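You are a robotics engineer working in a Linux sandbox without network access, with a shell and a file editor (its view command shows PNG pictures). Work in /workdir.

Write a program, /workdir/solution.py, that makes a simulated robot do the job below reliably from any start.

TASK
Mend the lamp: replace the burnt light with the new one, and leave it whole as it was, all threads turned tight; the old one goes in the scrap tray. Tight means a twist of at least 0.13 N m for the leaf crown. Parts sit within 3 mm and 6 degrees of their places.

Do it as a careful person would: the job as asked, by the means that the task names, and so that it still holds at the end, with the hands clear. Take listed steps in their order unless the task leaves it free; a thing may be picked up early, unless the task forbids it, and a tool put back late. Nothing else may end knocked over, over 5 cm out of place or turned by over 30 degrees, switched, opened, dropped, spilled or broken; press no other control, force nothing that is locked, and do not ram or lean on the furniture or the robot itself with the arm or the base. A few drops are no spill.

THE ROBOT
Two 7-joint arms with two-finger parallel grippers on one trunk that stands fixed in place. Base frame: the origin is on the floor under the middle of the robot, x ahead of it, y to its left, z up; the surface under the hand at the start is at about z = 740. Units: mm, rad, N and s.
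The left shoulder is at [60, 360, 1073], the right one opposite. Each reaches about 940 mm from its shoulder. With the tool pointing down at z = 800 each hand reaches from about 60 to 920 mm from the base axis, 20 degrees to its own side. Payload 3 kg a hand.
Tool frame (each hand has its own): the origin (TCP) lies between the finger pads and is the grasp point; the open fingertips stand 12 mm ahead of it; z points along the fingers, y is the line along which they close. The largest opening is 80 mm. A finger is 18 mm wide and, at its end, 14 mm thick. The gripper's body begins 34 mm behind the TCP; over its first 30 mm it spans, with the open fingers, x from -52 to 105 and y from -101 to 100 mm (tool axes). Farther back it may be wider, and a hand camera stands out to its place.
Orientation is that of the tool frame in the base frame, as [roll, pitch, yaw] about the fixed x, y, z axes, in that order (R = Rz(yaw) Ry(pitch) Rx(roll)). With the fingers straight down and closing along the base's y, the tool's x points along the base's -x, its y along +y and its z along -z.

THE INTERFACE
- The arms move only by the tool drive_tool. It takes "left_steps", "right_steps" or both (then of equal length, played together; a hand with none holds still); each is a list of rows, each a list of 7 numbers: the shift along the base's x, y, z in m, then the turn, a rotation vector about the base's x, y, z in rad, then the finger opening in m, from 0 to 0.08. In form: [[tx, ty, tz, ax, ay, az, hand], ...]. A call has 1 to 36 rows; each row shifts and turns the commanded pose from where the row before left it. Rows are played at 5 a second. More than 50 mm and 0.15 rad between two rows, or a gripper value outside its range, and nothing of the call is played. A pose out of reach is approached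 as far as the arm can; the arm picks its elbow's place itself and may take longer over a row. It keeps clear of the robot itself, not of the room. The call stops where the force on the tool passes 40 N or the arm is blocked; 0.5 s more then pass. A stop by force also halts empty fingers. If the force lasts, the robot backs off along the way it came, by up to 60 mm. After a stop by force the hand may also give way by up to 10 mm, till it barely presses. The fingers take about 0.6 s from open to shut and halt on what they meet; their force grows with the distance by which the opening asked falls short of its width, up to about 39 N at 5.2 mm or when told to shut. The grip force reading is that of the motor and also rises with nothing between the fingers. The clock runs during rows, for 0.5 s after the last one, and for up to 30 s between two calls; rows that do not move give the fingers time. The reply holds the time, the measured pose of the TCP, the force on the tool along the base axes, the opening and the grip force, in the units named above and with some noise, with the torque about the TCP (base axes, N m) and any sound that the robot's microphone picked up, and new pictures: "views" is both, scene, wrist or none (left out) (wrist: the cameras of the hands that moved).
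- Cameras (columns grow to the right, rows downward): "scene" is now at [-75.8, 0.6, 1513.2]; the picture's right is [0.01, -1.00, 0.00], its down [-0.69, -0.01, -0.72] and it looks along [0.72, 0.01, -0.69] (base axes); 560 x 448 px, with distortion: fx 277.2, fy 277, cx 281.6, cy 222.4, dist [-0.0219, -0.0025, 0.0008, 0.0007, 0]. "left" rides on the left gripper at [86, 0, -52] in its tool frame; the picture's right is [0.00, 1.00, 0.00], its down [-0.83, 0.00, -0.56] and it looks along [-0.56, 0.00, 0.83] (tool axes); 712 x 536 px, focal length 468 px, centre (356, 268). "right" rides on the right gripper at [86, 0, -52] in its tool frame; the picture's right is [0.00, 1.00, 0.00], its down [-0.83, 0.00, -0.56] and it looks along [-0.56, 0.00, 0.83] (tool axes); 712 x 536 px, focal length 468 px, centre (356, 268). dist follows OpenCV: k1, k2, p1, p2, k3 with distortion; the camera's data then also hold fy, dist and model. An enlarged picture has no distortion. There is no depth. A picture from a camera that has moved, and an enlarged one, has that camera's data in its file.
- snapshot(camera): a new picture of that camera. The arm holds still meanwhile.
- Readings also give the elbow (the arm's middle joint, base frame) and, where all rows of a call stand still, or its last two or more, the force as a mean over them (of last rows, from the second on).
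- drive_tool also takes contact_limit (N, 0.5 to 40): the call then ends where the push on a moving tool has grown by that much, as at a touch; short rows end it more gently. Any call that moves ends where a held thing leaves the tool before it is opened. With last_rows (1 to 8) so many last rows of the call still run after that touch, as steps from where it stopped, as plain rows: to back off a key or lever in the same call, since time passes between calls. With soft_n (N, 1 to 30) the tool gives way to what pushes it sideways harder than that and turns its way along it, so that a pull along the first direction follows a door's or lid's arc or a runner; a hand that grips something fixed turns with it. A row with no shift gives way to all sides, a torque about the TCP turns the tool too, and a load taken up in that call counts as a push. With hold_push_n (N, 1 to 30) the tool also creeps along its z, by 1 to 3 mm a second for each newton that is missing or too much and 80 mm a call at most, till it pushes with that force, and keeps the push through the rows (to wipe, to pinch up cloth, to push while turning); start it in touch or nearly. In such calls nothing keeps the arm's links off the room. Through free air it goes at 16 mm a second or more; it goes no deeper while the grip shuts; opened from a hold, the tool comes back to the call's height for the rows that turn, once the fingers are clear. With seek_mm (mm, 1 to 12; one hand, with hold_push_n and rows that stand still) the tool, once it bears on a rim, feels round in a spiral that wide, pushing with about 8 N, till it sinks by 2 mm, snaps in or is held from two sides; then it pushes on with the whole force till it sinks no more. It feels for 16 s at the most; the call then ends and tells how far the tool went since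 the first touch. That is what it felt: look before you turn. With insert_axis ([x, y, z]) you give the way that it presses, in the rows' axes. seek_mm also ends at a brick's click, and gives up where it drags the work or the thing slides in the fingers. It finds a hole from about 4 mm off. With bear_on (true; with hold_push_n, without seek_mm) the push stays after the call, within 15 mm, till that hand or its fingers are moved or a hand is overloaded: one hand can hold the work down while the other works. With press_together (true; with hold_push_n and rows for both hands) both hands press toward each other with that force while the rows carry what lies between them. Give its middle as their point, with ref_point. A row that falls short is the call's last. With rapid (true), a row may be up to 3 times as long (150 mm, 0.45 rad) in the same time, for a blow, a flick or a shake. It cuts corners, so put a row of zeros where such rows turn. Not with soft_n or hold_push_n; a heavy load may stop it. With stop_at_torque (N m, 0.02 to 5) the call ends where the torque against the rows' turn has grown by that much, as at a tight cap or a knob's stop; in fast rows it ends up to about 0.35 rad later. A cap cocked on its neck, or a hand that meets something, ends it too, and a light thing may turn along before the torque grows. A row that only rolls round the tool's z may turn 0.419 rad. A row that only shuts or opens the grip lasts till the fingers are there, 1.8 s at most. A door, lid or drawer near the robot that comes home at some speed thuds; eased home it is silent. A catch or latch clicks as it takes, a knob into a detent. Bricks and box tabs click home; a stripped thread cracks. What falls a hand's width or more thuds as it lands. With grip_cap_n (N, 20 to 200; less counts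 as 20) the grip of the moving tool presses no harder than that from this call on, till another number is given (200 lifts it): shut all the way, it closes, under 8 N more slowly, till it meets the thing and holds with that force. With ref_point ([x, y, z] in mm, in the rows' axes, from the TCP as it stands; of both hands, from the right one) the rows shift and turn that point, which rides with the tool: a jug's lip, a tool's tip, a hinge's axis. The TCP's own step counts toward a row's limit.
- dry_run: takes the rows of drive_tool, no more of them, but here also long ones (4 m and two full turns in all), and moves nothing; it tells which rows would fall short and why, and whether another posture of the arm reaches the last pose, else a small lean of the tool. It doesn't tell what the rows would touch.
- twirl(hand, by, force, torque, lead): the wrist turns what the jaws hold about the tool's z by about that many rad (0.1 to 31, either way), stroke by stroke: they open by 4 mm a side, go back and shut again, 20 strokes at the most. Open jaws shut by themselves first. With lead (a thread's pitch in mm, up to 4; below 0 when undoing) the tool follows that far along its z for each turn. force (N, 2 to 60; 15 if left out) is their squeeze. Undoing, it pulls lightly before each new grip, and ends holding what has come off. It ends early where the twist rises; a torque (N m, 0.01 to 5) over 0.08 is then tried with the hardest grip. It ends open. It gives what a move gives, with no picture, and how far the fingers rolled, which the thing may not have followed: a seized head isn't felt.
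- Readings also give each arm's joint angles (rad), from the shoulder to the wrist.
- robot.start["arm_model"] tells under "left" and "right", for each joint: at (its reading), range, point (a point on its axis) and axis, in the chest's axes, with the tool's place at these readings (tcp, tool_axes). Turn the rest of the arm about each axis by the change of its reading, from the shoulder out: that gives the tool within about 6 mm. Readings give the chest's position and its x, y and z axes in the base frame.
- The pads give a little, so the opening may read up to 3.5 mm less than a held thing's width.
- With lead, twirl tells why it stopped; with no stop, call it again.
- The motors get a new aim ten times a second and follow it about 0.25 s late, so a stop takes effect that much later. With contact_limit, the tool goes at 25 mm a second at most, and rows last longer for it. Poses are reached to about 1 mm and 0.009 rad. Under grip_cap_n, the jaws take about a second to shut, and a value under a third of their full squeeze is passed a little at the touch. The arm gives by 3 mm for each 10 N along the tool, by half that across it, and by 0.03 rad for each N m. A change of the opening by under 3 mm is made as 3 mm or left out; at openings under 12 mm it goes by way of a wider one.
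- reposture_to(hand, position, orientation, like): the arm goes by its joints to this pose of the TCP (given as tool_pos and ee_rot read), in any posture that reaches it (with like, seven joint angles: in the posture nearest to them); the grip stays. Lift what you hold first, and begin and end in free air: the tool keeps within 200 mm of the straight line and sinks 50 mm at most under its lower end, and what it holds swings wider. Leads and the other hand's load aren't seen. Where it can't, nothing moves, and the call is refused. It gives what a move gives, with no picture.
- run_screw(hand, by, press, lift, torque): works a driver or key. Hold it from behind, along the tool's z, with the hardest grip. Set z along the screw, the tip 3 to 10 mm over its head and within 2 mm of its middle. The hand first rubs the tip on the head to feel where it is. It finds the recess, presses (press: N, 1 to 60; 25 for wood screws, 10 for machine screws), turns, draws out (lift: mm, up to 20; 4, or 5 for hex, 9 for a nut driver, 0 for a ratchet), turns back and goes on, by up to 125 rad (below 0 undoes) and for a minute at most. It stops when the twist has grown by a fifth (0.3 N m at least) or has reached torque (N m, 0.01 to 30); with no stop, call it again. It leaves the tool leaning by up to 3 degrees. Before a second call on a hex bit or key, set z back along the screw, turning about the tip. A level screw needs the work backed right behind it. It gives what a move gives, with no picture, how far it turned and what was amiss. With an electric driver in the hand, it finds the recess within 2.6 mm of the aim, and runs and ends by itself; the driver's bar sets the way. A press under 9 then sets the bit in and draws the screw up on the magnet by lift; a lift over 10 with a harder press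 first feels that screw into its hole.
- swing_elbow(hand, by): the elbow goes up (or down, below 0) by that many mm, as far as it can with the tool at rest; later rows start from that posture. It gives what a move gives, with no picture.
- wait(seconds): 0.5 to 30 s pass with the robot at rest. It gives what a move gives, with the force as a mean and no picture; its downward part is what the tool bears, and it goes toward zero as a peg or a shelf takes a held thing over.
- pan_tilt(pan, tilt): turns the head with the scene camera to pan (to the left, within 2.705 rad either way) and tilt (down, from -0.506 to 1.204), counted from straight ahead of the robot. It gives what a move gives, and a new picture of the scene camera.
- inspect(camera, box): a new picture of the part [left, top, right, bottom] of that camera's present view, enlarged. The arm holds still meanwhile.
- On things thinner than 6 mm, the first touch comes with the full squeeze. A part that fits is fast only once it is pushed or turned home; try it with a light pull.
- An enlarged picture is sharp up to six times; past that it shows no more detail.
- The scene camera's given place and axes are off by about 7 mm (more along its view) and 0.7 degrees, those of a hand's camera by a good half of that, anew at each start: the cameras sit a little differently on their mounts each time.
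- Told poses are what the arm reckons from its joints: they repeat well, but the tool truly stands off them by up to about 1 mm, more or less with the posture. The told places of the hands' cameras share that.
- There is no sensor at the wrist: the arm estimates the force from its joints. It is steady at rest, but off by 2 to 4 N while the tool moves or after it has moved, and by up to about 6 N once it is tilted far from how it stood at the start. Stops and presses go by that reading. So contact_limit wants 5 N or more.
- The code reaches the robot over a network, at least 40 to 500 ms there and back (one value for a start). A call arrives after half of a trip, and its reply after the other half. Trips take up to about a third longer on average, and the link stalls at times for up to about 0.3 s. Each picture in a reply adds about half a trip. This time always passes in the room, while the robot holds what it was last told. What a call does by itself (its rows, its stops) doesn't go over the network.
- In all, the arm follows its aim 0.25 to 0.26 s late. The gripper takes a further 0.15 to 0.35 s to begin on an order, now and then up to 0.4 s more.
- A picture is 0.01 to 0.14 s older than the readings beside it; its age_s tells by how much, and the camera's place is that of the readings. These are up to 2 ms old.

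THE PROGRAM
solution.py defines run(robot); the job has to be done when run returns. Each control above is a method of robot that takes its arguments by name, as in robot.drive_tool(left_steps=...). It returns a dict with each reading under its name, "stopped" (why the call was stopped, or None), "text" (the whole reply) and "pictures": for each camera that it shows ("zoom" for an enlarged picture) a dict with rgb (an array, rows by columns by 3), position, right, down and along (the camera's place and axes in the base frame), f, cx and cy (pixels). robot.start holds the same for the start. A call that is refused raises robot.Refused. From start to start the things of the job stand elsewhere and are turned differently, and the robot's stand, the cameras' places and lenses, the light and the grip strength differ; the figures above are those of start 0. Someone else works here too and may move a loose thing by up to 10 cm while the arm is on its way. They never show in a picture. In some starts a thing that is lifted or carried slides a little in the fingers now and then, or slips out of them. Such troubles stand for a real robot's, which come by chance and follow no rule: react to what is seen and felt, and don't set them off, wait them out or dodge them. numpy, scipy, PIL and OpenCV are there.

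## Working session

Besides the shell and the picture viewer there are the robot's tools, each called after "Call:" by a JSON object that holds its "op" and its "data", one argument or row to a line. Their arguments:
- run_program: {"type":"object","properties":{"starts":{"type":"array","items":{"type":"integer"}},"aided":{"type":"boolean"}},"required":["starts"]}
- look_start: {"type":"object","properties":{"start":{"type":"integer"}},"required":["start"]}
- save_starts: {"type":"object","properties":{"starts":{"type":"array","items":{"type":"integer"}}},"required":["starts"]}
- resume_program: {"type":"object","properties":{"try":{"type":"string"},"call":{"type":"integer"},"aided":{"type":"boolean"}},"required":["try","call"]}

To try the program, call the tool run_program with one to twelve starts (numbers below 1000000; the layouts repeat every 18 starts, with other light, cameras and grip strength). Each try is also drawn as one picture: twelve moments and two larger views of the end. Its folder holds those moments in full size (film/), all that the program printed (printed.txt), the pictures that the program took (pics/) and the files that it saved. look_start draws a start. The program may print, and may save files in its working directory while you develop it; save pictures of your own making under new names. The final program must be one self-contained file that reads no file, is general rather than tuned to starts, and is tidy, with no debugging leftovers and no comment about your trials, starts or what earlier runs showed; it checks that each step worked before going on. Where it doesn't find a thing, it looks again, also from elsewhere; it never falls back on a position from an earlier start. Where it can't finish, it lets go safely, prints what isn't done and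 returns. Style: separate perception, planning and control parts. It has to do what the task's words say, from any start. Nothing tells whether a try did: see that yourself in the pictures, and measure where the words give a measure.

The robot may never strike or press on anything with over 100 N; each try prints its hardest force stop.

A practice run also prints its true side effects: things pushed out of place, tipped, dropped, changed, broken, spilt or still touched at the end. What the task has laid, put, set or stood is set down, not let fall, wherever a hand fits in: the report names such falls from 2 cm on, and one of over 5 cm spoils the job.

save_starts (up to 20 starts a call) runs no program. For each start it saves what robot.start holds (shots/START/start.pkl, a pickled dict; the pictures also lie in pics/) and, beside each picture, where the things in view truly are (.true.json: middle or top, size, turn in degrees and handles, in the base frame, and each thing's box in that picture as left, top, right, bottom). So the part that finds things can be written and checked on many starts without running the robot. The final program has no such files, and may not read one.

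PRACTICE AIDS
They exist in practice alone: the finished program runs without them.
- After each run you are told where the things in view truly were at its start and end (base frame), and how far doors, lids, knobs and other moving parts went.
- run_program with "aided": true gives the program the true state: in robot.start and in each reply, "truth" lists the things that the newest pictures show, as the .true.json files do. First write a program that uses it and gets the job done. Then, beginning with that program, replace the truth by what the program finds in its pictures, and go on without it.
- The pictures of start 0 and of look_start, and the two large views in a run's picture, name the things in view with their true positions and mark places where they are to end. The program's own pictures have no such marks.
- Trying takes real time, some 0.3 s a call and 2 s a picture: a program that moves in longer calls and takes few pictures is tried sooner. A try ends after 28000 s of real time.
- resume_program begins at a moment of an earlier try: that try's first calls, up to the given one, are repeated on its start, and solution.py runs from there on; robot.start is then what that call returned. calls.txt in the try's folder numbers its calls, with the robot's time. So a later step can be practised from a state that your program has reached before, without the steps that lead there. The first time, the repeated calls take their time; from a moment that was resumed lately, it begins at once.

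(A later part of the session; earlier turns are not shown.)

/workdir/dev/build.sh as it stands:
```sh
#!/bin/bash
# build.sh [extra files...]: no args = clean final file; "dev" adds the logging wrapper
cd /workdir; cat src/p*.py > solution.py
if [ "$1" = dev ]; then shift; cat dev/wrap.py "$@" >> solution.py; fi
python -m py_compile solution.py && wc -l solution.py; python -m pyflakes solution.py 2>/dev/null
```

```bash
cd /workdir && dev/build.sh; awk 'length>132' solution.py; grep -nE "open\(|pickle|np\.load|imwrite|truth|start [0-9]|trial|debug|TODO" solution.py; cat src/p0_head.py src/p1_things.py src/p2_view.py
```

```text
1998 solution.py
"""Mend the pineapple lamp: take it apart, swap the ring light, rebuild it and tighten the crown.

The file has four parts: what is known of the things, perception (pictures to poses), planning
(poses to hand postures and paths) and control (the robot calls and the job itself).
Lengths are in mm, angles in rad, forces in N, all in the base frame unless said otherwise.
"""
import copy
import itertools
from contextlib import suppress
from dataclasses import dataclass, field
from functools import cached_property, lru_cache, partial

import cv2
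import numpy as np
from scipy.optimize import least_squares
from scipy.spatial.transform import Rotation

UP = np.array([0.0, 0.0, 1.0])
TABLE_Z = 740.0
FOOT_TOP = 768.0
ROD_TOP = 859.0


def unit(vectors):
    return vectors / np.maximum(np.linalg.norm(vectors, axis=-1, keepdims=True), 1e-9)


def turn_by(vector):
    return Rotation.from_rotvec(vector).as_matrix()


def heading(angle):
    return np.stack([np.cos(angle), np.sin(angle), np.zeros_like(angle)], -1)


def wrapped(angle):
    return (angle + np.pi) % (2 * np.pi) - np.pi


def swing(start, end):
    """The least turn that takes one direction to another, as a rotation vector."""
    cross = np.cross(start, end)
    return unit(cross) * np.arctan2(np.linalg.norm(cross), start @ end)


@dataclass(frozen=True, eq=False)
class Pose:
    """A frame in the room. A thing's frame lies in the middle of its underside, with z toward its top."""
    place: np.ndarray
    turn: np.ndarray = field(default_factory=lambda: np.eye(3))

    @property
    def axis(self):
        return self.turn[:, 2]

    @property
    def tilt(self):
        return np.arccos(np.clip(self.axis[2], -1, 1))

    def at(self, height):
        return self.place + height * self.axis

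    def outward(self, points):
        return points @ self.turn.T + self.place

    def inward(self, points):
        return (points - self.place) @ self.turn

    def __matmul__(self, inner):
        return Pose(self.outward(inner.place), self.turn @ inner.turn)

    def inverse(self):
        return Pose(self.inward(np.zeros(3)), self.turn.T)

    def shifted(self, shift):
        return Pose(self.place + shift, self.turn)

    def turned(self, vector, pivot):
        turn = turn_by(vector)
        return Pose(pivot + turn @ (self.place - pivot), turn @ self.turn)


def standing(xy, z, yaw=0.0):
    return Pose(np.array([xy[0], xy[1], z], float), turn_by(yaw * UP))


# ======================================================================================
# The things
# ======================================================================================

@dataclass(frozen=True, eq=False)
class Round:
    """A turned shape. Its corners are (height, radius) pairs."""
    name: str
    outline: tuple      # corners of the outer wall, from the bottom up
    bore: tuple         # corners of the inner wall
    rims: tuple         # the circles that show as edges in a picture
    smooth: tuple       # the (low, high) stretch of the outer wall whose sides show as clean edges
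    tint: tuple = ()    # its colours, as ranges of red / green, blue / green and green
    seat: float = FOOT_TOP      # the height of its underside in the whole lamp

    @property
    def height(self):
        return self.outline[-1][0]

    @property
    def radius(self):
        return max(radius for _, radius in self.outline)

    def radius_at(self, height):
        return np.interp(height, *zip(*self.outline))

    @cached_property
    def skin(self):
        """Points all over its outer wall."""
        heights = np.linspace(0, self.height, int(self.height / 9) + 2)
        ring = heading(np.linspace(0, 2 * np.pi, int(self.radius) + 2, endpoint=False))
        return (self.radius_at(heights)[:, None, None] * ring + heights[:, None, None] * UP).reshape(-1, 3)

    def hides(self, points, eye, slack=0.2):
        """Which points its material hides from an eye (all in its own frame)."""
        toward, span = unit(eye - points), np.hypot(self.height / 2, self.radius)
        nearest = ((self.height / 2 * UP - points) * toward).sum(-1)
        sight = points + np.maximum(nearest + np.arange(-span, span, 0.8)[:, None], 0.4)[..., None] * toward
        radius, height = np.hypot(sight[..., 0], sight[..., 1]), sight[..., 2]
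        return ((height > slack) & (height < self.height - slack) & (radius < self.radius_at(height) - slack)
                & (radius > np.interp(height, *zip(*self.bore)) + slack)).any(0)

    def edges(self, eye):
        """Points on the edges that an eye sees, and the edges' directions (all in its own frame)."""
        points, directions = [], []
        for height, radius in self.rims:
            angles = np.linspace(0, 2 * np.pi, int(18 + 2.5 * radius), endpoint=False)
            points.append(radius * heading(angles) + height * UP)
            directions.append(heading(angles + np.pi / 2))
        for side in (-1, 1):
            heights = np.arange(self.smooth[0] + 1.0, self.smooth[1], 1.6)
            radii = self.radius_at(heights)
            slopes = self.radius_at(heights + 0.5) - self.radius_at(heights - 0.5)
            cosines = (radii + slopes * (eye[2] - heights)) / max(np.hypot(*eye[:2]), 1e-6)
            outward = heading(np.arctan2(eye[1], eye[0]) + side * np.arccos(np.clip(cosines, -1, 1)))
            grazed = np.abs(cosines) < 0.9
            points.append((radii[:, None] * outward + heights[:, None] * UP)[grazed])
            directions.append((slopes[:, None] * outward + UP)[grazed])
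        points, directions = np.concatenate(points), np.concatenate(directions)
        apparent = np.linalg.norm(np.cross(unit(directions), unit(eye - points)), axis=1)
        seen = np.diff(np.floor(np.cumsum(apparent)), prepend=0) > 0      # evenly spaced as the eye sees them
        seen[seen] = ~self.hides(points[seen], eye)
        return points[seen], directions[seen]


@dataclass(frozen=True, eq=False)
class Block:
    """A box, known in pictures by the outline of its top."""
    name: str
    half: tuple
    height: float
    corner: float
    tint: tuple

    @cached_property
    def skin(self):
        """Its corners."""
        return np.array(list(itertools.product((-1, 1), (-1, 1), (0, 1)))) * (*self.half, self.height)

    def covers(self, points, margin=0.0):
        """Which points (in its own frame) lie over or under it."""
        return (np.abs(points[..., :2]) <= np.add(self.half, margin)).all(-1)

    def edges(self, eye=None):
        points, directions = [], []
        for along, side in itertools.product((0, 1), (-1, 1)):
            direction, outward = np.eye(3)[along], side * np.eye(3)[1 - along]
            steps = np.linspace(-1, 1, 24)[:, None] * (self.half[along] - self.corner)
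            points.append(steps * direction + self.half[1 - along] * outward + self.height * UP)
            directions.append(np.tile(direction, (24, 1)))
        return np.concatenate(points), np.concatenate(directions)


MAT_TINT = ((0.66, 0.97), (1.1, 1.5), (20, 220))
WHITE = ((0.83, 1.08), (0.89, 1.12), (85, 400))
LIGHT = dict(outline=((0, 14), (14, 14), (15, 13)), bore=((0, 3.6), (15, 3.6)),
             rims=((14, 14), (15, 13), (15, 3.6), (0, 14), (0, 3.7)), smooth=(0, 14))
NEW_LIGHT = Round("new light", **LIGHT, tint=WHITE)
BURNT_LIGHT = Round("burnt light", **LIGHT, tint=((1.12, 1.65), (0.35, 0.88), (25, 170)))
DIFFUSER = Round("frosted diffuser", outline=((0, 17.3), (58.5, 17.3), (61, 15.5)),
                 bore=((0, 15), (58, 15), (58.1, 3.7), (61, 3.7)),
                 rims=((58.5, 17.3), (61, 15.5), (61, 3.7), (0, 17.3), (0, 15)), smooth=(0, 58),
                 tint=WHITE)
SHADE = Round("citrine shade",
              outline=((0, 21.7), (8, 25.8), (16, 27.3), (32, 28.6), (40, 28.6), (56, 27.1), (64, 25.4), (72, 21.7)),
              bore=((0, 19.4), (72, 19.4)), rims=((72, 21.7), (72, 19.4), (0, 21.7), (0, 19.4)), smooth=(0, 0),
              tint=((0.98, 2.0), (0.0, 0.66), (18, 400)))
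COLLAR = Round("brass collar", outline=((0, 16), (2, 17.5), (4.9, 17.5), (5, 21.3), (13, 21.3), (14, 20.6)),
               bore=((0, 4.8), (1.5, 3.6), (14, 3.6)), rims=((14, 20.6), (14, 3.6), (5, 21.3), (4.9, 17.5), (0, 16), (0, 4.8)),
               smooth=(5, 13), tint=((0.85, 1.7), (0.15, 1.06), (20, 400)), seat=835.0)
CROWN = Round("leaf crown", outline=((0, 12.9), (13.6, 12.9), (14, 10.5), (32, 11.5), (45, 2)),
              bore=((0, 3), (12, 3), (12.1, -1), (45, -1)), rims=((0, 12.9), (13.6, 12.9), (0, 3.5)), smooth=(0, 13),
              tint=((0.0, 0.68), (0.0, 0.92), (14, 200)), seat=849.0)
ROD = Round("rod", outline=((0, 3), (90, 3), (91, 2.1)), bore=((0, -1), (91, -1)), rims=((91, 2.1),), smooth=(0, 0))
FOOT = Block("lamp foot", half=(50, 50), height=26.0, corner=5, tint=((0.85, 1.12), (0.6, 1.06), (90, 400)))
TRAY = Block("scrap tray", half=(55, 45), height=22.0, corner=12, tint=((1.6, 6.0), (0.75, 1.35), (10, 160)))
CLEAT = Block("cleat", half=(7, 43), height=14.0, corner=0, tint=())
CLEAT_PLACES = [standing(58 * heading(way), 0, way) for way in np.arange(4) * np.pi / 2]      # in the foot's frame
STACK = (DIFFUSER, SHADE, COLLAR, CROWN)        # what goes on the rod after the light, in that order
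TRAY_FLOOR = 744.0
LED_RING = 8.8
THREAD_PITCH = 1.0
THREAD_LENGTH = 4.0


# ======================================================================================
# Perception
# ======================================================================================

FINGERS_ROW = 380       # the hand's own fingers show below this row of its camera's picture
FINGERTIPS = np.array([[8.0, -45.0, 10.4], [8.0, 45.0, 10.4]])      # on their edges, in the open hand's frame


def sample(image, pixels):
    """The image's values at a table of pixels."""
    if not pixels.size:
        return np.zeros(pixels.shape[:2] + image.shape[2:])
    return cv2.remap(image, np.nan_to_num(pixels).astype(np.float32), None, cv2.INTER_LINEAR,
                     borderMode=cv2.BORDER_REPLICATE)


class View:
    """A picture with its camera: where points of the room fall in it, and the other way round."""

    def __init__(self, picture, mount=np.zeros(6), balance=np.ones(3)):
        self.rgb, self.balance = picture["rgb"], balance
        self.told = Pose(np.array(picture["position"], float),
                         np.array([picture["right"], picture["down"], picture["along"]], float).T)
        self.position = self.told.outward(mount[:3])
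        self.axes = turn_by(mount[3:]) @ self.told.turn.T
        self.focal = np.array([picture["f"], picture.get("fy", picture["f"])], float)
        self.centre = np.array([picture["cx"], picture["cy"]], float) - 0.5
        self.radial = np.asarray(picture.get("dist", (0, 0)), float)[:2]
        self.size = np.array(self.rgb.shape[1::-1])
        self.known = {}         # round things, with their poses, that may hide others
        self.rough = False      # whether it shows no more than a silhouette

    def depth(self, points):
        return (points - self.position) @ self.axes[2]

    def project(self, points):
        local = (points - self.position) @ self.axes.T
        flat = local[..., :2] / np.maximum(local[..., 2:], 1.0)
        if self.radial.any():
            square = np.minimum((flat ** 2).sum(-1, keepdims=True), 3.0)
            flat = flat * (1 + self.radial[0] * square + self.radial[1] * square ** 2)
        return flat * self.focal + self.centre

    def rays(self, pixels):
        flat = bent = (np.asarray(pixels, float) - self.centre) / self.focal
        for _ in range(4 * bool(self.radial.any())):
            square = (flat ** 2).sum(-1, keepdims=True)
            flat = bent / (1 + self.radial[0] * square + self.radial[1] * square ** 2)
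        return np.concatenate([flat, np.ones_like(flat[..., :1])], -1) @ self.axes

    def on_level(self, pixels, z):
        rays = self.rays(pixels)
        return self.position + rays * ((z - self.position[2]) / np.minimum(rays[..., 2], -1e-3))[..., None]

    def inside(self, pixels, margin=0):
        return ((pixels >= margin) & (pixels <= self.size - 1 - margin)).all(-1)

    def colours(self, pixels):
        """The white-balanced colours at the pixels."""
        return sample(self.rgb, pixels) * self.balance.astype(np.float32)

    def shows(self, points, tint):
        """Which points of a table of points are seen in that tint."""
        pixels = self.project(points)
        return self.inside(pixels) & has_tint(self.colours(pixels), tint)

    def with_picture(self, rgb, rough=False):
        view = copy.copy(self)
        view.rgb, view.size, view.rough = rgb, np.array(rgb.shape[1::-1]), rough
        view.__dict__.pop("grain", None)
        return view

    def knowing(self, known):
        view = copy.copy(self)
        view.known = known
        return view

    def above_fingers(self):
        return self.with_picture(self.rgb[:FINGERS_ROW])

    def silhouette(self, shape, others=(), smoothing=3):
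        """The same view, showing only a soft mask of what has the shape's tint and is none of the others."""
        mask = has_tint(cv2.blur(self.rgb, (3, 3)) * self.balance, shape.tint).astype(np.uint8)
        for patch in itertools.starmap(self.patch, others):
            if mask[patch].sum() > 0.1 * patch.sum():
                mask[patch] = 0
        mask = cv2.medianBlur(cv2.morphologyEx(mask, cv2.MORPH_OPEN, np.ones((3, 3))), smoothing)
        cv2.drawContours(mask, cv2.findContours(mask, cv2.RETR_EXTERNAL, cv2.CHAIN_APPROX_SIMPLE)[0], -1, 1, cv2.FILLED)
        return self.with_picture(np.dstack([cv2.GaussianBlur(100 * mask.astype(np.float32), (0, 0), 2.0)] * 3), rough=True)

    def overlook(self, shape, pose):
        """Count the outline of a known thing as no edge."""
        outline = cv2.morphologyEx(self.patch(shape, pose).astype(np.uint8), cv2.MORPH_GRADIENT, np.ones((9, 9)))
        self.grain[outline > 0] = 0

    def patch(self, shape, pose):
        """The mask of the pixels that a thing covers."""
        points, mask = pose.outward(shape.skin), np.zeros(self.rgb.shape[:2], np.uint8)
        if self.depth(points).min() > 20:
            cv2.fillConvexPoly(mask, cv2.convexHull(self.project(points).round().astype(np.int32)), 1)
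        return mask > 0

    @cached_property
    def grain(self):
        """For each pixel, the way that an edge runs there (as a doubled angle), from 0 to 1 long."""
        smooth = cv2.GaussianBlur(self.rgb.astype(np.float32), (0, 0), 1.0)
        across, down = (cv2.Sobel(smooth, cv2.CV_32F, k, 1 - k, scale=0.125) for k in (1, 0))
        sums = np.dstack([(across ** 2 - down ** 2).sum(2), 2 * (across * down).sum(2), (across ** 2 + down ** 2).sum(2)])
        sums = cv2.GaussianBlur(sums, (0, 0), 0.8)
        return sums[..., :2] / (sums[..., 2:] + 25.0)


def level_grid(low, high, step, z):
    xs, ys = (np.arange(a, b, step) for a, b in zip(low, high))
    return np.stack([*np.meshgrid(xs, ys, indexing="ij"), np.full((len(xs), len(ys)), z)], -1)


def has_tint(colours, tint):
    red, green, blue = np.moveaxis(colours + 4.0, -1, 0)
    return np.all([(low <= value) & (value <= high) for value, (low, high) in zip((red / green, blue / green, green), tint)], 0)


def white_balance(pictures):
    """The gains that give the mat, which fills most of the table, its usual colour."""
    grid, colours = level_grid((450, -250), (850, 450), 8, TABLE_Z), []
    for view in map(View, pictures):
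        pixels = view.project(grid)
        colours.append(view.colours(pixels)[view.inside(pixels)])
    return np.array([80, 98, 120]) / np.median(np.concatenate(colours), 0)


def mat_texture(view, grid):
    """The mat's mottling laid flat on the grid, and where it is seen."""
    pixels = view.project(grid)
    colours = cv2.GaussianBlur(view.colours(pixels), (0, 0), 1.0)
    seen = (view.inside(pixels, 3) & has_tint(colours, MAT_TINT)).astype(np.uint8)
    seen = cv2.erode(cv2.morphologyEx(seen, cv2.MORPH_CLOSE, np.ones((5, 5))), np.ones((9, 9)))
    light = np.log(colours.sum(-1) + 10)
    return light - cv2.GaussianBlur(light, (0, 0), 4.0), seen


def match_mat(views, half=18, reach=24):
    """Pixel pairs that show the same spot of the mat: (first view, second view, pixels, pixels)."""
    middles = np.array([view.on_level(view.centre, TABLE_Z)[:2] for view in views])
    low = middles.min(0) - 260
    grid = level_grid(low, middles.max(0) + 260, 1.0, TABLE_Z)
    maps = [mat_texture(view, grid) for view in views]
    whole = [cv2.erode(seen, np.ones((2 * half + 1,) * 2)) for _, seen in maps]
    wide, pairs = half + reach, []
    for a, b in itertools.combinations(range(len(views)), 2):
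        spots = []
        for i, j in np.argwhere((whole[a] & whole[b])[wide:-wide:28, wide:-wide:28]) * 28 + wide:
            fit = cv2.matchTemplate(maps[b][0][i - wide:i + wide + 1, j - wide:j + wide + 1],
                                    maps[a][0][i - half:i + half + 1, j - half:j + half + 1], cv2.TM_CCOEFF_NORMED)
            u, v = np.unravel_index(fit.argmax(), fit.shape)
            if fit[u, v] > 0.6 and 0 < min(u, v) and max(u, v) < 2 * reach:
                spots.append([i, j, i + u - reach + peak_offset(*fit[u - 1:u + 2, v]),
                              j + v - reach + peak_offset(*fit[u, v - 1:v + 2])])
        if len(spots) >= 4:
            spots = np.array(spots).reshape(-1, 2, 2) + low
            spots = np.concatenate([spots, np.full((len(spots), 2, 1), TABLE_Z)], -1)
            pairs.append((a, b, views[a].project(spots[:, 0]), views[b].project(spots[:, 1])))
    return pairs


def peak_offset(before, at, after):
    """Where a parabola through three even samples peaks, counted from the middle one."""
    return np.clip(0.5 * (after - before) / np.maximum(2 * at - before - after, 1e-9), -0.5, 0.5)


def fingertip_rows(views, tips):
    """The rows at which the edges of the open fingertips show, near where the last view expects those points."""
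    pixels, steps = views[-1].project(tips), np.arange(-25, 25, 0.25)
    colours = np.median([view.colours(pixels[:, None] + steps[:, None] * [0, 1] + [aside, 0])
                         for view in views for aside in range(-8, 9, 2)], 0)
    return pixels[:, 1] + steps[4:-4][np.linalg.norm(colours[:, 8:] - colours[:, :-8], axis=-1).argmax(1)]


def calibrate_mount(pictures, tool, balance):
    """How a hand camera truly sits on its mount (shift and turn), or None if the pictures don't tell.

    The same spots of the flat mat must come out at the same place from every posture of the hand,
    and the fingertips must show where they are. The tool's pose is that of the last picture.
    """
    pairs, tips = match_mat([View(picture, balance=balance) for picture in pictures]), tool.outward(FINGERTIPS)
    if len({index for pair in pairs for index in pair[:2]}) < 4:
        return None

    def views_for(unknown):
        return [View(picture, unknown[:6]) for picture in pictures]

    def misses(unknown, rows):
        views = views_for(unknown)

        def spot(view, pixels):
            near = view.on_level(pixels, TABLE_Z)[:, :2] - views[1].position[:2]
            return view.on_level(pixels, TABLE_Z + unknown[6] + near @ unknown[7:])[:, :2]

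        gaps = [(spot(views[a], first) - spot(views[b], second)).ravel() for a, b, first, second in pairs]
        if rows is not None:
            gaps.append(80 * (views[-1].project(tips)[:, 1] - rows).mean(keepdims=True))
        return np.concatenate(gaps + [unknown * [0.05, 0.05, 0.05, 30, 30, 30, 1.0, 300, 300]])

    solve = partial(least_squares, misses, loss="soft_l1", f_scale=0.4, x_scale=[1] * 3 + [0.003] * 3 + [1] + [0.003] * 2)
    rough = solve(np.zeros(9), args=(None,)).x      # the mount, then the mat's height and slope
    fit = solve(rough, args=(fingertip_rows(views_for(rough), tips),))
    return fit.x[:6] if np.median(np.abs(fit.fun)) < 0.7 else None
```

```bash
cd /workdir && cat src/p3_fit.py src/p4_find.py
```

```text
@dataclass
class Fit:
    pose: Pose
    support: float      # grows with the length of edge that the pictures bear out
    agreement: float    # the share of its edges that they bear out


def outline_in(view, shape, pose):
    """Points around a shape's silhouette, and its directions there (in the shape's own frame)."""
    pixels = view.project(pose.outward(shape.skin))
    hull = cv2.convexHull(pixels.astype(np.float32), returnPoints=False)[:, 0]
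    hull = np.append(hull, hull[0])
    lengths = np.linalg.norm(np.diff(pixels[hull], axis=0), axis=1) * max(view.depth(pose.place), 1.0) / view.focal[0]
    around = np.append(0, np.cumsum(lengths))
    steps = np.arange(0.5, min(around[-1], 400), 1.6)
    points = np.stack([np.interp(steps, around, values) for values in shape.skin[hull].T], -1)
    return points, unit(np.diff(shape.skin[hull], axis=0))[np.searchsorted(around, steps) - 1]


def edges_in(view, shape, pose):
    """A shape's edge points in the room, with their pixels and the edge normals there."""
    points, directions = outline_in(view, shape, pose) if view.rough else shape.edges(pose.inward(view.position))
    points, directions = pose.outward(points), directions @ pose.turn.T
    for other, where in view.known.items():
        if other is not shape and np.hypot(*(where.place - pose.place)[:2]) < 120:
            seen = ~other.hides(where.inward(points), where.inward(view.position))
            points, directions = points[seen], directions[seen]
    pixels = view.project(points)
    return points, pixels, unit(view.project(points + 0.1 * directions) - pixels)[:, ::-1] * [1, -1]


def distinct(pixels, normals, spacing):
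    """Which edge points don't fall on an earlier stretch of edge, so that no edge of a picture counts twice."""
    across, along = (abs(pixels @ ways.T - (pixels * ways).sum(1)) for ways in (normals, normals[:, ::-1] * [1, -1]))
    return ~np.tril((across < 3) & (along < spacing / 2), -3).any(1)


def edge_match(shape, pose, views, shifts=np.zeros((1, 3))):
    """How the pictures' edges follow the shape's, for each shift: the support and the agreement of a Fit."""
    total, count = 0.0, 0
    for view in views:
        points, pixels, normals = edges_in(view, shape, pose)
        counted = distinct(pixels, normals, 1.8 * view.focal[0] / np.maximum(view.depth(points), 1.0))
        pixels, normals = view.project(points[counted] + shifts[:, None]), normals[counted]
        wanted = np.stack([normals[:, 0] ** 2 - normals[:, 1] ** 2, 2 * normals[:, 0] * normals[:, 1]], -1)
        seen = view.inside(pixels)
        total, count = total + ((sample(view.grain, pixels) * wanted).sum(2) * seen).sum(1), count + seen.sum(1)
    return total - 0.2 * count, total / np.maximum(count, 25)


def nearest_edges(view, pixels, normals, reach):
    """For each pixel, how far along its normal the picture has an edge, and how clear that is (0 to 1)."""
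    steps = np.arange(-reach - 1.5, reach + 1.6, 0.5)
    line = pixels[:, None] + steps[:, None] * normals[:, None]
    along = (normals[:, ::-1] * [1, -1])[:, None]
    colours = sum(view.colours(line + k * along) for k in (-1.5, -0.5, 0.5, 1.5)) / 4
    slope = np.linalg.norm(colours[:, 4:] + colours[:, 3:-1] - colours[:, 1:-3] - colours[:, :-4], axis=-1) / 3
    before, at, after, steps = slope[:, :-2], slope[:, 1:-1], slope[:, 2:], steps[3:-3]
    clear = (at >= before) * (at >= after) * at ** 2 / (at ** 2 + 36.0)
    best = np.arange(len(at)), (clear * at ** 0.3 * np.exp(-(steps / reach) ** 2)).argmax(1)
    return steps[best[1]] + peak_offset(before[best], at[best], after[best]), clear[best] * view.inside(pixels, 4)


def leeway(shifts, turns=(0, 0, 0), axes=np.eye(3)):
    """How far a fit may move a pose along and about three axes: a row of shift and turn for each."""
    return np.kron(np.eye(2), axes.T) * np.concatenate([shifts, turns])[:, None]


def refine(shape, pose, views, play):
    """The pose near the given one at which the shape's edges lie on those in the pictures."""
    moved = np.zeros(len(play))
    for reach in (6, 4, 3, 2, 2):
        pivot, slopes, misses, weights = pose.at(shape.height / 2), [], [], []
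        for view in views:
            points, pixels, normals = edges_in(view, shape, pose)
            miss, clear = nearest_edges(view, pixels, normals, reach)
            motion = play[:, None, :3] + np.cross(play[:, None, 3:], points - pivot)
            slopes.append(((view.project(points + 0.01 * motion) - pixels) * normals).sum(-1).T / 0.01)
            misses.append(miss)
            weights.append(clear)
        slopes, misses, weights = map(np.concatenate, (slopes, misses, weights))
        step = np.zeros(len(play))
        for scale in (reach, reach / 2, reach / 4, reach / 4):
            trust = weights / (1 + ((misses - slopes @ step) / scale) ** 2)
            step = np.linalg.solve(slopes.T * trust @ slopes + np.eye(len(play)), slopes.T * trust @ misses - moved)
        moved += step
        pose = pose.turned(step @ play[:, 3:], pivot).shifted(step @ play[:, :3])
    return pose


def disc(reach, step, first=np.eye(3)[0], second=np.eye(3)[1]):
    """Shifts that cover a disc in the plane of two directions."""
    ticks = step * np.arange(-(reach // step), reach // step + 1)
    grid = np.stack(np.meshgrid(ticks, ticks), -1).reshape(-1, 2)
    return grid[np.hypot(*grid.T) <= reach] @ np.array([first, second])


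def best_fit(shape, guesses, shifts, views, play, tries=2):
    """The best fit that starts from one of the guesses, moved by one of the shifts."""
    scores = np.array([edge_match(shape, guess, views, shifts)[0] for guess in guesses])
    fits = []
    for _ in range(tries):
        guess, shift = np.unravel_index(scores.argmax(), scores.shape)
        scores[guess, np.linalg.norm(shifts - shifts[shift], axis=1) < 4] = -np.inf
        pose = refine(shape, guesses[guess].shifted(shifts[shift]), views, play)
        fits.append(Fit(pose, *np.ravel(edge_match(shape, pose, views))))
    return max(fits, key=lambda fit: fit.support)


def looks_right(part, fit, views):
    """Whether the edges and the colours in the pictures bear a fitted part out."""
    for view in views:
        patch = view.patch(part, fit.pose)
        for other, pose in view.known.items():
            if other is not part and view.depth(pose.at(other.height / 2)) < view.depth(fit.pose.at(part.height / 2)) - 20:
                patch &= ~view.patch(other, pose)
        if patch.sum() < 100 or has_tint(view.rgb[patch] * view.balance, part.tint).mean() < 0.35:
            return False
    return fit.agreement > (0.27 if part in (SHADE, CROWN) else 0.36)


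def upside_down(part, pose):
    return pose.turned(np.pi * pose.turn[:, 0], pose.at(part.height / 2))


def find_again(part, pose, views):
    """The part's pose if it still rests about where it was thought to, perhaps the other way round; else None."""
    play = leeway((5, 5, 0.3), (0.004,) * 3) if np.sin(pose.tilt) < 0.05 else leeway((5, 5, 1), (0.1,) * 3)
    fit, flipped = (best_fit(part, [guess], disc(10, 0.8), views, play) for guess in (pose, upside_down(part, pose)))
    if part in (DIFFUSER, COLLAR) and flipped.support > fit.support + 6:
        fit = flipped
    return fit.pose if looks_right(part, fit, views) else None


def shows_through(part, pose, view):
    """How much the picture bears out edges of known things that a part in that pose would hide."""
    others = {other: where for other, where in view.known.items() if other is not part}
    bare, covered = (sum(edge_match(other, where, [view.knowing(known)])[0][0] for other, where in others.items())
                     for known in (others, others | {part: pose}))
    return bare - covered


def find_on_rod(part, rod, view):
    """The pose of a part that sits at any height on the rod or hangs askew on its tip, or None."""
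    hollow, upright = part in (DIFFUSER, SHADE), standing(rod.place, part.seat)
    rises = np.arange(0, ROD_TOP - part.seat + 1)[:, None, None] * UP
    shifts = disc(4.3 if hollow else 2.2, 0.7) + rises
    fit = best_fit(part, [upright], shifts.reshape(-1, 3), [view], leeway((2, 2, 2), (0.005, 0.005, 0)))
    if fit.agreement < 0.55:
        guesses = [upright.turned(tilt, upright.place) for tilt in disc(0.56, 0.135)]
        shifts = disc(12, 2) + rises[-round(part.height) - 3::2]
        askew = best_fit(part, guesses, shifts.reshape(-1, 3), [view], leeway((3, 3, 3), (0.08, 0.08, 0)), 4)
        fit = askew if askew.agreement > max(fit.agreement + 0.1, 0.55) else fit
    return fit.pose if looks_right(part, fit, [view]) and fit.support > shows_through(part, fit.pose, view) else None


def light_is_covered(rod, view):
    """Whether, past the lifted shade, the diffuser is seen down on the foot with none of the burnt light showing."""
    diffuser = best_fit(DIFFUSER, [rod], disc(2.2, 0.7), [view], leeway((0.5, 0.5, 0.2)))
    shade = cv2.dilate(view.patch(SHADE, view.known[SHADE]).astype(np.uint8), np.ones((15, 15))) > 0
    burnt = has_tint(view.rgb[view.patch(BURNT_LIGHT, rod) & ~shade] * view.balance, BURNT_LIGHT.tint)
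    return diffuser.support > 17 and burnt.sum() <= 0.15 * burnt.size


def pose_in_hand(part, pose, tool, view, resting):
    """The pose of a held part, or None if it isn't there.

    One picture tells little of depth, so the plainest story that fits it is taken: a part that still rests has
    at most been pushed sideways, and a lifted one has stayed put, or else has slid down and turned between the pads.
    """
    across = unit(np.cross(tool.turn[:, 1], UP))
    play = partial(leeway, axes=np.stack([across, tool.turn[:, 1], UP], 1))
    views = [view, view.silhouette(part, smoothing=21)] if part is SHADE else [view]
    turned = [pose.turned(angle * tool.turn[:, 1], tool.place) for angle in np.linspace(-0.48, 0.48, 17)]
    put = play((1, 0.3, 0.1), (0.002,) * 3) if resting else play((0.1, 0.3, 0.7), (0.003, 0.006, 0.003))
    slides = np.arange(-np.clip(part.height - 19, 14, 26), 8, 0.5)[:, None] * UP
    stories = [(1.0, [pose], np.zeros((1, 3)), put),
               (1.5 if resting else 1.15, turned, slides, play((0.2, 0.5, 3), (0.01, 0.04, 0.01))),
               (1.5 if resting else 1.25, turned, disc(14, 1.0, across, UP), play((3, 1, 3), (0.01, 0.05, 0.01)))]
    fits = [(best_fit(part, guesses, shifts, views, give, min(len(guesses), 4)), doubt) for doubt, guesses, shifts, give in stories]
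    fit, _ = max(fits, key=lambda entry: (entry[0].support + 100) / entry[1])
    return fit.pose if looks_right(part, fit, [view]) else None


def diodes_on_top(pose, views):
    """The pose of the new light, turned over if need be, so that the face with the eight diodes is its top."""
    sides = [(face, view) for face in (pose, upside_down(NEW_LIGHT, pose)) for view in views]
    face, view = max(sides, key=lambda side: side[0].axis @ unit(side[1].position - side[0].place))
    angles = np.linspace(0, 2 * np.pi, 64, endpoint=False)
    blue = view.colours(view.project(face.outward(LED_RING * heading(angles[None]) + NEW_LIGHT.height * UP)))[0, :, 2]
    return face if abs(blue @ np.exp(8j * angles)) > 0.035 * blue.sum() else upside_down(NEW_LIGHT, face)


def peaks(grid, strength, least, apart, most):
    """The grid's points at which the strength peaks, the strongest first."""
    strength = strength.copy()
    for _ in range(most):
        if strength.max() < least:
            return
        spot = grid[np.unravel_index(strength.argmax(), strength.shape)]
        strength[np.linalg.norm((grid - spot)[..., :2], axis=-1) < apart] = 0
        yield spot


def tipped(part, spot, tilt, ways):
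    """The poses of a part that is tipped by that angle, to so many sides, and bears on the floor under its middle."""
    poses = [Pose(spot).turned(tilt * heading(way), spot + part.height / 2 * UP) for way in np.arange(ways) * 2 * np.pi / ways]
    return [pose.shifted((spot[2] - pose.outward(part.skin)[:, 2].min()) * UP) for pose in poses]


def fits_near(part, spot, views, props):
    """Fits of a part that stands, lies or leans on one of the props near a spot; the plainer the pose, the more it counts."""
    shifts = disc(18, np.clip(min(view.depth(spot) for view in views) / 150, 1.3, 2.5))
    fits = [best_fit(part, tipped(part, spot, tilt, 1), shifts, views, leeway((5, 5, 1)), 1) for tilt in (0, np.pi)]
    fits.append(best_fit(part, tipped(part, spot, np.pi / 2, 32), shifts, views, leeway((5, 5, 2), (0.1, 0.1, 0.2)), 4))
    fits[-1].support *= 0.93
    may_lean = np.hypot(*(props - spot).T[:2]).min() < np.hypot(part.radius, part.height / 2) + 20
    if may_lean and 0.25 < max(fit.agreement for fit in fits) < 0.75:
        guesses = [pose for rise, tilt in itertools.product((0, CLEAT.height), (0.3, 0.65, 1.1, 2.0, 2.5, 2.85))
                   for pose in tipped(part, spot + rise * UP, tilt, round(16 * np.sin(tilt)))]
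        fits.append(best_fit(part, guesses, disc(18, 2.0), views, leeway((5, 5, 3), (0.15, 0.15, 0.2)), 5))
        fits[-1].support *= 0.85
    return fits


def find_part(part, views, floor, others, grounds, least):
    """The pose of a part that rests in any way on the floor, with at least that agreement, or None.

    The floor is a 4 mm grid of points, with the likeliest place in its middle.
    Others and grounds list known things with their poses: those that it isn't on, and those that it may be on.
    """
    least *= 0.72 if part is CROWN else 1       # its outline is ragged, but nothing else is green
    plain, views = ([view.above_fingers() for view in views] for _ in range(2))
    masks = [view.silhouette(part, others) for view in views]
    for view, (shape, pose) in itertools.product(views + masks, [*others, *grounds]):
        view.overlook(shape, pose)
    middles = floor + min(part.height / 2, part.radius) * UP
    tinted = np.mean([np.where(mask.inside(mask.project(middles)), sample(mask.rgb, mask.project(middles))[..., 0], 0)
                      for mask in masks], 0)
    strength, firm, fits = cv2.GaussianBlur(tinted, (0, 0), part.radius / 7), np.isfinite(floor[..., 2]), []
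    strength[len(floor) // 2, len(floor) // 2] *= 2
    props = np.concatenate([pose.outward(shape.edges(1000 * UP)[0]) for shape, pose in [*others, *grounds]])
    for spot in peaks(floor, strength * firm, 28, 28, 8 // len(views)):
        for fit in fits_near(part, spot, views + masks, props):
            fit.agreement = (fit.agreement + edge_match(part, fit.pose, plain)[1][0]) / 2
            on_floor = np.hypot(*(floor[firm] - fit.pose.at(part.height / 2)).T[:2]).min() < 4
            if on_floor and fit.agreement > least and looks_right(part, fit, plain):
                fits.append(fit)
    if not fits:
        return None
    pose = max(fits, key=lambda fit: fit.support).pose
    return diodes_on_top(pose, plain) if part is NEW_LIGHT else pose


def spot_lamp(view):
    """Roughly where the whole lamp stands, or None: green over amber over a pale foot, with mat around it."""
    grid = level_grid((350, -500), (1000, 700), 4, 0.0)
    signs = [(CROWN.tint, [(0, 0, z) for z in (856, 866, 876)]),
             (SHADE.tint, [(0, y, z) for y in (-14, 14) for z in (785, 805, 825)]),
             (FOOT.tint, [(x, y, FOOT_TOP) for x in (-35, 0, 35) for y in (-40, 40)]),
             (MAT_TINT, [100 * heading(way) + TABLE_Z * UP for way in np.linspace(1.5, 4.8, 8)])]
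    strength = np.prod([np.mean([view.shows(grid + point, tint) for point in points], 0) for tint, points in signs], 0)
    return next(peaks(grid + TABLE_Z * UP, cv2.GaussianBlur(strength, (0, 0), 1.0), 0.15, 1, 1), None)


def fit_block(block, guesses, reach, views):
    """The pose of the foot or the tray, within reach of one of the guesses, or None."""
    views = [view.above_fingers() for view in views]
    fit = best_fit(block, guesses, disc(reach, 1.5), views, leeway((5, 5, 0.05), (0, 0, 0.05)), tries=3)
    inner = fit.pose.outward(block.edges()[0] * [0.85, 0.85, 1])[None]
    tinted = max(view.shows(inner, block.tint).mean() for view in views)
    return fit.pose if fit.agreement > 0.42 and tinted > 0.3 else None


def find_foot(spot, views):
    return fit_block(FOOT, [standing(spot, TABLE_Z, yaw) for yaw in np.linspace(-0.75, 0.8, 24)], 55, views)


def sight_foot(foot, view):
    """The pose of the foot if it still stands about there, centred under the rod's tip where that shows, else None."""
    foot = fit_block(FOOT, [foot], 6, [view])
    if foot is None:
        return None
    rod = best_fit(ROD, [standing(foot.place, FOOT_TOP)], disc(3, 0.4), [view], leeway((3, 3, 0.05)))
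    return foot.shifted((rod.pose.place - foot.place) * [1, 1, 0]) if rod.agreement > 0.55 else foot


def find_tray(view):
    grid = level_grid((350, -600), (1000, 700), 5, TABLE_Z + TRAY.height / 2)
    for spot in peaks(grid, cv2.GaussianBlur(view.shows(grid, TRAY.tint).astype(float), (0, 0), 6), 0.4, 90, 3):
        pose = fit_block(TRAY, [standing(spot, TABLE_Z, yaw) for yaw in np.linspace(0, np.pi, 40, endpoint=False)], 24, [view])
        if pose is not None:
            return pose
    return None


def bare_mat(view, grid):
    """Where on the grid a view shows the bare mat: the largest stretch of its tint."""
    tinted = view.with_picture(cv2.blur(view.rgb, (3, 3))).shows(grid, MAT_TINT).astype(np.uint8)
    regions = cv2.connectedComponents(cv2.erode(tinted, np.ones((3, 3))), connectivity=4)[1]
    largest = regions == np.bincount(regions.ravel(), minlength=2)[1:].argmax() + 1
    return cv2.dilate(largest.astype(np.uint8), np.ones((3, 3))) > 0
```

Call:
{"op": "run_program", "data": {
  "starts": [286,287,288,289,290,291,292,293,294,295,296,297]
}}

```text
start 286: the program ran to its end; ended at 646 s after 371 calls; force stops 0; side effects: none; picture: runs/041_start286/film.png
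truly, at the start (base frame, mm): citrine shade middle [785.0, 160.0, 804.0], turned -90.0 degrees; brass collar middle [785.0, 160.0, 842.0], turned -90.0 degrees; new light middle [664.0, 30.0, 748.0], turned -27.0 degrees; leaf crown middle [785.0, 160.0, 871.0], turned -90.0 degrees; scrap tray top [775.0, -90.0, 744.0], turned -90.0 degrees; scrap tray middle [775.0, -90.0, 751.0], turned -90.0 degrees
truly, at the end (base frame, mm): citrine shade middle [785.0, 160.0, 804.0], turned -90.0 degrees; brass collar middle [785.0, 160.0, 842.0], turned -89.0 degrees; leaf crown middle [785.0, 160.0, 871.0], turned 23.0 degrees; burnt light middle [774.0, -90.0, 752.0], turned -23.0 degrees; scrap tray top [776.0, -90.0, 744.0], turned -90.0 degrees
setback: the brass collar isn't where it was
done: the lamp is mended

start 287: the program ran to its end; ended at 693 s after 420 calls; force stops 0; side effects: none; picture: runs/041_start287/film.png
truly, at the start (base frame, mm): citrine shade middle [685.0, 110.0, 804.0], turned -90.0 degrees; brass collar middle [685.0, 110.0, 842.0], turned -90.0 degrees; new light middle [667.0, -126.0, 748.0], turned -78.0 degrees; leaf crown middle [685.0, 110.0, 871.0], turned -90.0 degrees; scrap tray top [750.0, -18.0, 744.0], turned -11.0 degrees; scrap tray middle [750.0, -18.0, 751.0], turned -11.0 degrees
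truly, at the end (base frame, mm): citrine shade middle [685.0, 110.0, 804.0], turned -91.0 degrees; brass collar middle [685.0, 111.0, 842.0], turned -92.0 degrees; leaf crown middle [685.0, 110.0, 871.0], turned 15.0 degrees; burnt light middle [744.0, -17.0, 752.0], turned 58.0 degrees; scrap tray top [751.0, -19.0, 744.0], turned -11.0 degrees
setback: the frosted diffuser isn't where it was
done: the lamp is mended

start 288: the program ran to its end; ended at 856 s after 462 calls; force stops 0; side effects: none; picture: runs/041_start288/film.png
truly, at the start (base frame, mm): citrine shade middle [735.0, 210.0, 804.0], turned -90.0 degrees; brass collar middle [735.0, 210.0, 842.0], turned -90.0 degrees; new light middle [622.0, 158.0, 748.0], turned 0.0 degrees; leaf crown middle [735.0, 210.0, 871.0], turned -90.0 degrees; scrap tray top [725.0, -40.0, 744.0], turned -90.0 degrees; scrap tray middle [725.0, -40.0, 751.0], turned -90.0 degrees
truly, at the end (base frame, mm): citrine shade middle [736.0, 210.0, 804.0], turned -90.0 degrees; brass collar middle [735.0, 211.0, 842.0], turned -87.0 degrees; leaf crown middle [735.0, 210.0, 871.0], turned 145.0 degrees; burnt light middle [725.0, -39.0, 752.0], turned -28.0 degrees; scrap tray top [725.0, -40.0, 744.0], turned -90.0 degrees
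setback: the leaf crown slipped out of the hand
setback: the frosted diffuser slipped out of the hand
setback: the frosted diffuser slipped out of the hand
setback: the frosted diffuser slipped out of the hand
done: the lamp is mended

start 289: the program ran to its end; ended at 643 s after 363 calls; force stops 0; side effects: none; picture: runs/041_start289/film.png
truly, at the start (base frame, mm): citrine shade middle [635.0, 10.0, 804.0], turned -90.0 degrees; brass collar middle [635.0, 10.0, 842.0], turned -90.0 degrees; new light middle [669.0, -133.0, 748.0], turned 95.0 degrees; leaf crown middle [635.0, 10.0, 871.0], turned -90.0 degrees; scrap tray top [625.0, -240.0, 744.0], turned -90.0 degrees; scrap tray middle [625.0, -240.0, 751.0], turned -90.0 degrees; marble lamp foot middle [635.0, 10.0, 800.0], turned -90.0 degrees
truly, at the end (base frame, mm): citrine shade middle [635.0, 9.0, 804.0], turned -89.0 degrees; brass collar middle [635.0, 9.0, 842.0], turned -89.0 degrees; leaf crown middle [635.0, 10.0, 871.0], turned 22.0 degrees; burnt light middle [626.0, -232.0, 752.0], turned -81.0 degrees; scrap tray top [625.0, -241.0, 744.0], turned -90.0 degrees
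setback: the new light isn't where it was
done: the lamp is mended

start 290: the program ran to its end; ended at 639 s after 366 calls; force stops 0; side effects: none; picture: runs/041_start290/film.png
truly, at the start (base frame, mm): citrine shade middle [685.0, 110.0, 804.0], turned -90.0 degrees; brass collar middle [685.0, 110.0, 842.0], turned -90.0 degrees; new light middle [752.0, -86.0, 748.0], turned 58.0 degrees; leaf crown middle [685.0, 110.0, 871.0], turned -90.0 degrees; scrap tray top [644.0, -128.0, 744.0], turned 126.0 degrees; scrap tray middle [644.0, -128.0, 751.0], turned 126.0 degrees; marble lamp foot middle [685.0, 110.0, 800.0], turned -90.0 degrees
truly, at the end (base frame, mm): citrine shade middle [686.0, 109.0, 804.0], turned -90.0 degrees; brass collar middle [686.0, 110.0, 842.0], turned -91.0 degrees; leaf crown middle [685.0, 110.0, 871.0], turned 18.0 degrees; burnt light middle [645.0, -127.0, 752.0], turned 47.0 degrees; scrap tray top [644.0, -129.0, 744.0], turned 126.0 degrees
done: the lamp is mended

start 291: the program ran to its end; ended at 753 s after 434 calls; force stops 0; side effects: none; picture: runs/041_start291/film.png
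truly, at the start (base frame, mm): citrine shade middle [785.0, 10.0, 804.0], turned -90.0 degrees; brass collar middle [785.0, 10.0, 842.0], turned -90.0 degrees; new light middle [649.0, -51.0, 748.0], turned 151.0 degrees; leaf crown middle [785.0, 10.0, 871.0], turned -90.0 degrees; scrap tray top [761.0, -230.0, 744.0], turned -56.0 degrees; scrap tray middle [761.0, -230.0, 751.0], turned -56.0 degrees; marble lamp foot middle [785.0, 10.0, 800.0], turned -90.0 degrees
truly, at the end (base frame, mm): citrine shade middle [784.0, 11.0, 804.0], turned -91.0 degrees; brass collar middle [785.0, 10.0, 842.0], turned -91.0 degrees; leaf crown middle [785.0, 10.0, 871.0], turned 16.0 degrees; burnt light middle [761.0, -232.0, 752.0], turned -17.0 degrees; scrap tray top [761.0, -230.0, 744.0], turned -56.0 degrees
done: the lamp is mended

start 292: the program ran to its end; ended at 694 s after 359 calls; force stops 0; side effects: none; picture: runs/041_start292/film.png
truly, at the start (base frame, mm): citrine shade middle [785.0, 160.0, 804.0], turned -90.0 degrees; brass collar middle [785.0, 160.0, 842.0], turned -90.0 degrees; new light middle [645.0, 48.0, 748.0], turned 108.0 degrees; leaf crown middle [785.0, 160.0, 871.0], turned -90.0 degrees; scrap tray top [775.0, -90.0, 744.0], turned -90.0 degrees; scrap tray middle [775.0, -90.0, 751.0], turned -90.0 degrees
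truly, at the end (base frame, mm): citrine shade middle [785.0, 160.0, 804.0], turned -90.0 degrees; brass collar middle [785.0, 159.0, 842.0], turned -90.0 degrees; leaf crown middle [785.0, 160.0, 871.0], turned 19.0 degrees; burnt light middle [775.0, -90.0, 752.0], turned -26.0 degrees; scrap tray top [776.0, -91.0, 744.0], turned -90.0 degrees
done: the lamp is mended

start 293: the program ran to its end; ended at 654 s after 361 calls; force stops 0; side effects: none; picture: runs/041_start293/film.png
truly, at the start (base frame, mm): citrine shade middle [735.0, 110.0, 804.0], turned -90.0 degrees; brass collar middle [735.0, 110.0, 842.0], turned -90.0 degrees; new light middle [754.0, -18.0, 748.0], turned 24.0 degrees; leaf crown middle [735.0, 110.0, 871.0], turned -90.0 degrees; scrap tray top [725.0, -140.0, 744.0], turned -90.0 degrees; scrap tray middle [725.0, -140.0, 751.0], turned -90.0 degrees; marble lamp foot middle [735.0, 110.0, 800.0], turned -90.0 degrees
truly, at the end (base frame, mm): citrine shade middle [735.0, 110.0, 804.0], turned -91.0 degrees; brass collar middle [735.0, 110.0, 842.0], turned -91.0 degrees; leaf crown middle [735.0, 110.0, 871.0], turned 15.0 degrees; burnt light middle [725.0, -140.0, 752.0], turned -8.0 degrees; scrap tray top [725.0, -140.0, 744.0], turned -90.0 degrees
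done: the lamp is mended

start 294: the program ran to its end; ended at 3592 s after 1939 calls; force stops 0; side effects: pine collar on the floor; picture: runs/041_start294/film.png
truly, at the start (base frame, mm): citrine shade middle [635.0, 160.0, 804.0], turned -90.0 degrees; brass collar middle [635.0, 160.0, 842.0], turned -90.0 degrees; new light middle [523.0, 114.0, 748.0], turned 66.0 degrees; leaf crown middle [635.0, 160.0, 871.0], turned -90.0 degrees; scrap tray top [519.0, -16.0, 744.0], turned -107.0 degrees; marble lamp foot middle [635.0, 160.0, 800.0], turned -90.0 degrees; scrap tray middle [519.0, -16.0, 751.0], turned -107.0 degrees; pineapple lamp leaflet middle [904.0, 232.0, 873.0], turned -87.0 degrees
truly, at the end (base frame, mm): citrine shade middle [636.0, 161.0, 804.0], turned -90.0 degrees; brass collar middle [1230.0, -1021.0, 7.0], turned 10.0 degrees; leaf crown middle [658.0, -4.0, 762.0], turned 134.0 degrees; burnt light middle [520.0, -16.0, 752.0], turned 4.0 degrees; scrap tray top [519.0, -16.0, 744.0], turned -107.0 degrees
setback: the brass collar slipped out of the hand
setback: the frosted diffuser slipped out of the hand
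setback: the brass collar slipped out of the hand
setback: the brass collar isn't to be seen
setback: the brass collar isn't to be seen
setback: the brass collar isn't to be seen
setback: the brass collar isn't to be seen
setback: the brass collar isn't to be seen
setback: the brass collar isn't to be seen
setback: the brass collar isn't to be seen
setback: the brass collar isn't to be seen
setback: the brass collar isn't to be seen
not done: put on the brass collar; screw the leaf crown tight; see that the burnt light is still in the tray

start 295: the program ran to its end; ended at 719 s after 360 calls; force stops 0; side effects: none; picture: runs/041_start295/film.png
truly, at the start (base frame, mm): citrine shade middle [685.0, 10.0, 804.0], turned -90.0 degrees; brass collar middle [685.0, 10.0, 842.0], turned -90.0 degrees; new light middle [596.0, 124.0, 748.0], turned -78.0 degrees; leaf crown middle [685.0, 10.0, 871.0], turned -90.0 degrees; scrap tray top [675.0, -240.0, 744.0], turned -90.0 degrees; scrap tray middle [675.0, -240.0, 751.0], turned -90.0 degrees; marble lamp foot middle [685.0, 10.0, 800.0], turned -90.0 degrees; pineapple lamp leaflet middle [942.0, 84.0, 873.0], turned -80.0 degrees
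truly, at the end (base frame, mm): citrine shade middle [685.0, 9.0, 804.0], turned -89.0 degrees; brass collar middle [685.0, 10.0, 842.0], turned -89.0 degrees; leaf crown middle [685.0, 10.0, 871.0], turned 22.0 degrees; burnt light middle [677.0, -239.0, 752.0], turned -79.0 degrees; scrap tray top [676.0, -241.0, 744.0], turned -90.0 degrees
done: the lamp is mended

start 296: the program ran to its end; ended at 715 s after 368 calls; force stops 0; side effects: none; picture: runs/041_start296/film.png
truly, at the start (base frame, mm): citrine shade middle [635.0, 160.0, 804.0], turned -90.0 degrees; brass collar middle [635.0, 160.0, 842.0], turned -90.0 degrees; new light middle [675.0, 40.0, 748.0], turned -130.0 degrees; leaf crown middle [635.0, 160.0, 871.0], turned -90.0 degrees; scrap tray top [598.0, -68.0, 744.0], turned 178.0 degrees; marble lamp foot middle [635.0, 160.0, 800.0], turned -90.0 degrees; scrap tray middle [598.0, -68.0, 751.0], turned 178.0 degrees
truly, at the end (base frame, mm): citrine shade middle [635.0, 160.0, 804.0], turned -92.0 degrees; brass collar middle [634.0, 160.0, 842.0], turned -92.0 degrees; leaf crown middle [635.0, 160.0, 871.0], turned 15.0 degrees; burnt light middle [599.0, -68.0, 752.0], turned 91.0 degrees; scrap tray top [599.0, -68.0, 744.0], turned 178.0 degrees
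done: the lamp is mended

start 297: the program ran to its end; ended at 738 s after 350 calls; force stops 0; side effects: none; picture: runs/041_start297/film.png
truly, at the start (base frame, mm): citrine shade middle [735.0, 110.0, 804.0], turned -90.0 degrees; brass collar middle [735.0, 110.0, 842.0], turned -90.0 degrees; new light middle [821.0, 6.0, 748.0], turned -62.0 degrees; leaf crown middle [735.0, 110.0, 871.0], turned -90.0 degrees; scrap tray top [704.0, -53.0, 744.0], turned -88.0 degrees; marble lamp foot middle [735.0, 110.0, 800.0], turned -90.0 degrees; scrap tray middle [704.0, -53.0, 751.0], turned -88.0 degrees
truly, at the end (base frame, mm): citrine shade middle [735.0, 110.0, 804.0], turned -89.0 degrees; brass collar middle [735.0, 110.0, 842.0], turned -96.0 degrees; leaf crown middle [735.0, 110.0, 871.0], turned 17.0 degrees; burnt light middle [694.0, -62.0, 752.0], turned -5.0 degrees; scrap tray top [704.0, -53.0, 744.0], turned -88.0 degrees
done: the lamp is mended
```

```bash
cd /workdir && ls runs/041_start294 && ls runs/041_start294/pics | grep png | head -80 | tr '\n' ' '; cat runs/041_start294/printed.txt | head -5; cmp solution.py runs/041_start294/solution.py && echo same
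```

```text
calls.txt
film
film.png
pics
printed.txt
solution.py
000_left.png 000_right.png 000_scene.png 006_scene.png 009_left.png 013_left.png 017_left.png 021_left.png 025_left.png 029_left.png 033_left.png 036_left.png 041_left.png 099_left.png 1001_left.png 1010_left.png 1013_left.png 1016_left.png 1019_left.png 1022_left.png 1025_left.png 1028_left.png 1038_right.png 1043_left.png 104_left.png 1090_left.png 1093_left.png 1098_right.png 1103_left.png 1106_left.png 1109_left.png 1113_left.png 1118_left.png 1121_left.png 1132_left.png 1135_left.png 1138_left.png 113_left.png 1141_left.png 1144_left.png 1147_left.png 1150_left.png 1153_left.png 1157_left.png 1160_left.png 1163_left.png 1166_left.png 1169_left.png 1172_left.png 1175_left.png 1180_right.png 1183_right.png 1188_left.png 118_left.png 1191_left.png 1194_left.png 1197_left.png 1200_left.png 1203_left.png 1206_left.png 1210_left.png 1219_right.png 1224_left.png 123_left.png 1271_left.png 1274_left.png 1279_right.png 127_left.png 1284_left.png 1287_left.png 1290_left.png 1293_left.png 1297_left.png 1300_left.png 1303_left.png 1306_left.png 1309_left.png 1312_left.png 1315_left.png 1318_left.png setback: the brass collar slipped out of the hand
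setback: the frosted diffuser slipped out of the hand
setback: the brass collar slipped out of the hand
setback: the brass collar isn't to be seen
setback: the brass collar isn't to be seen
same
```

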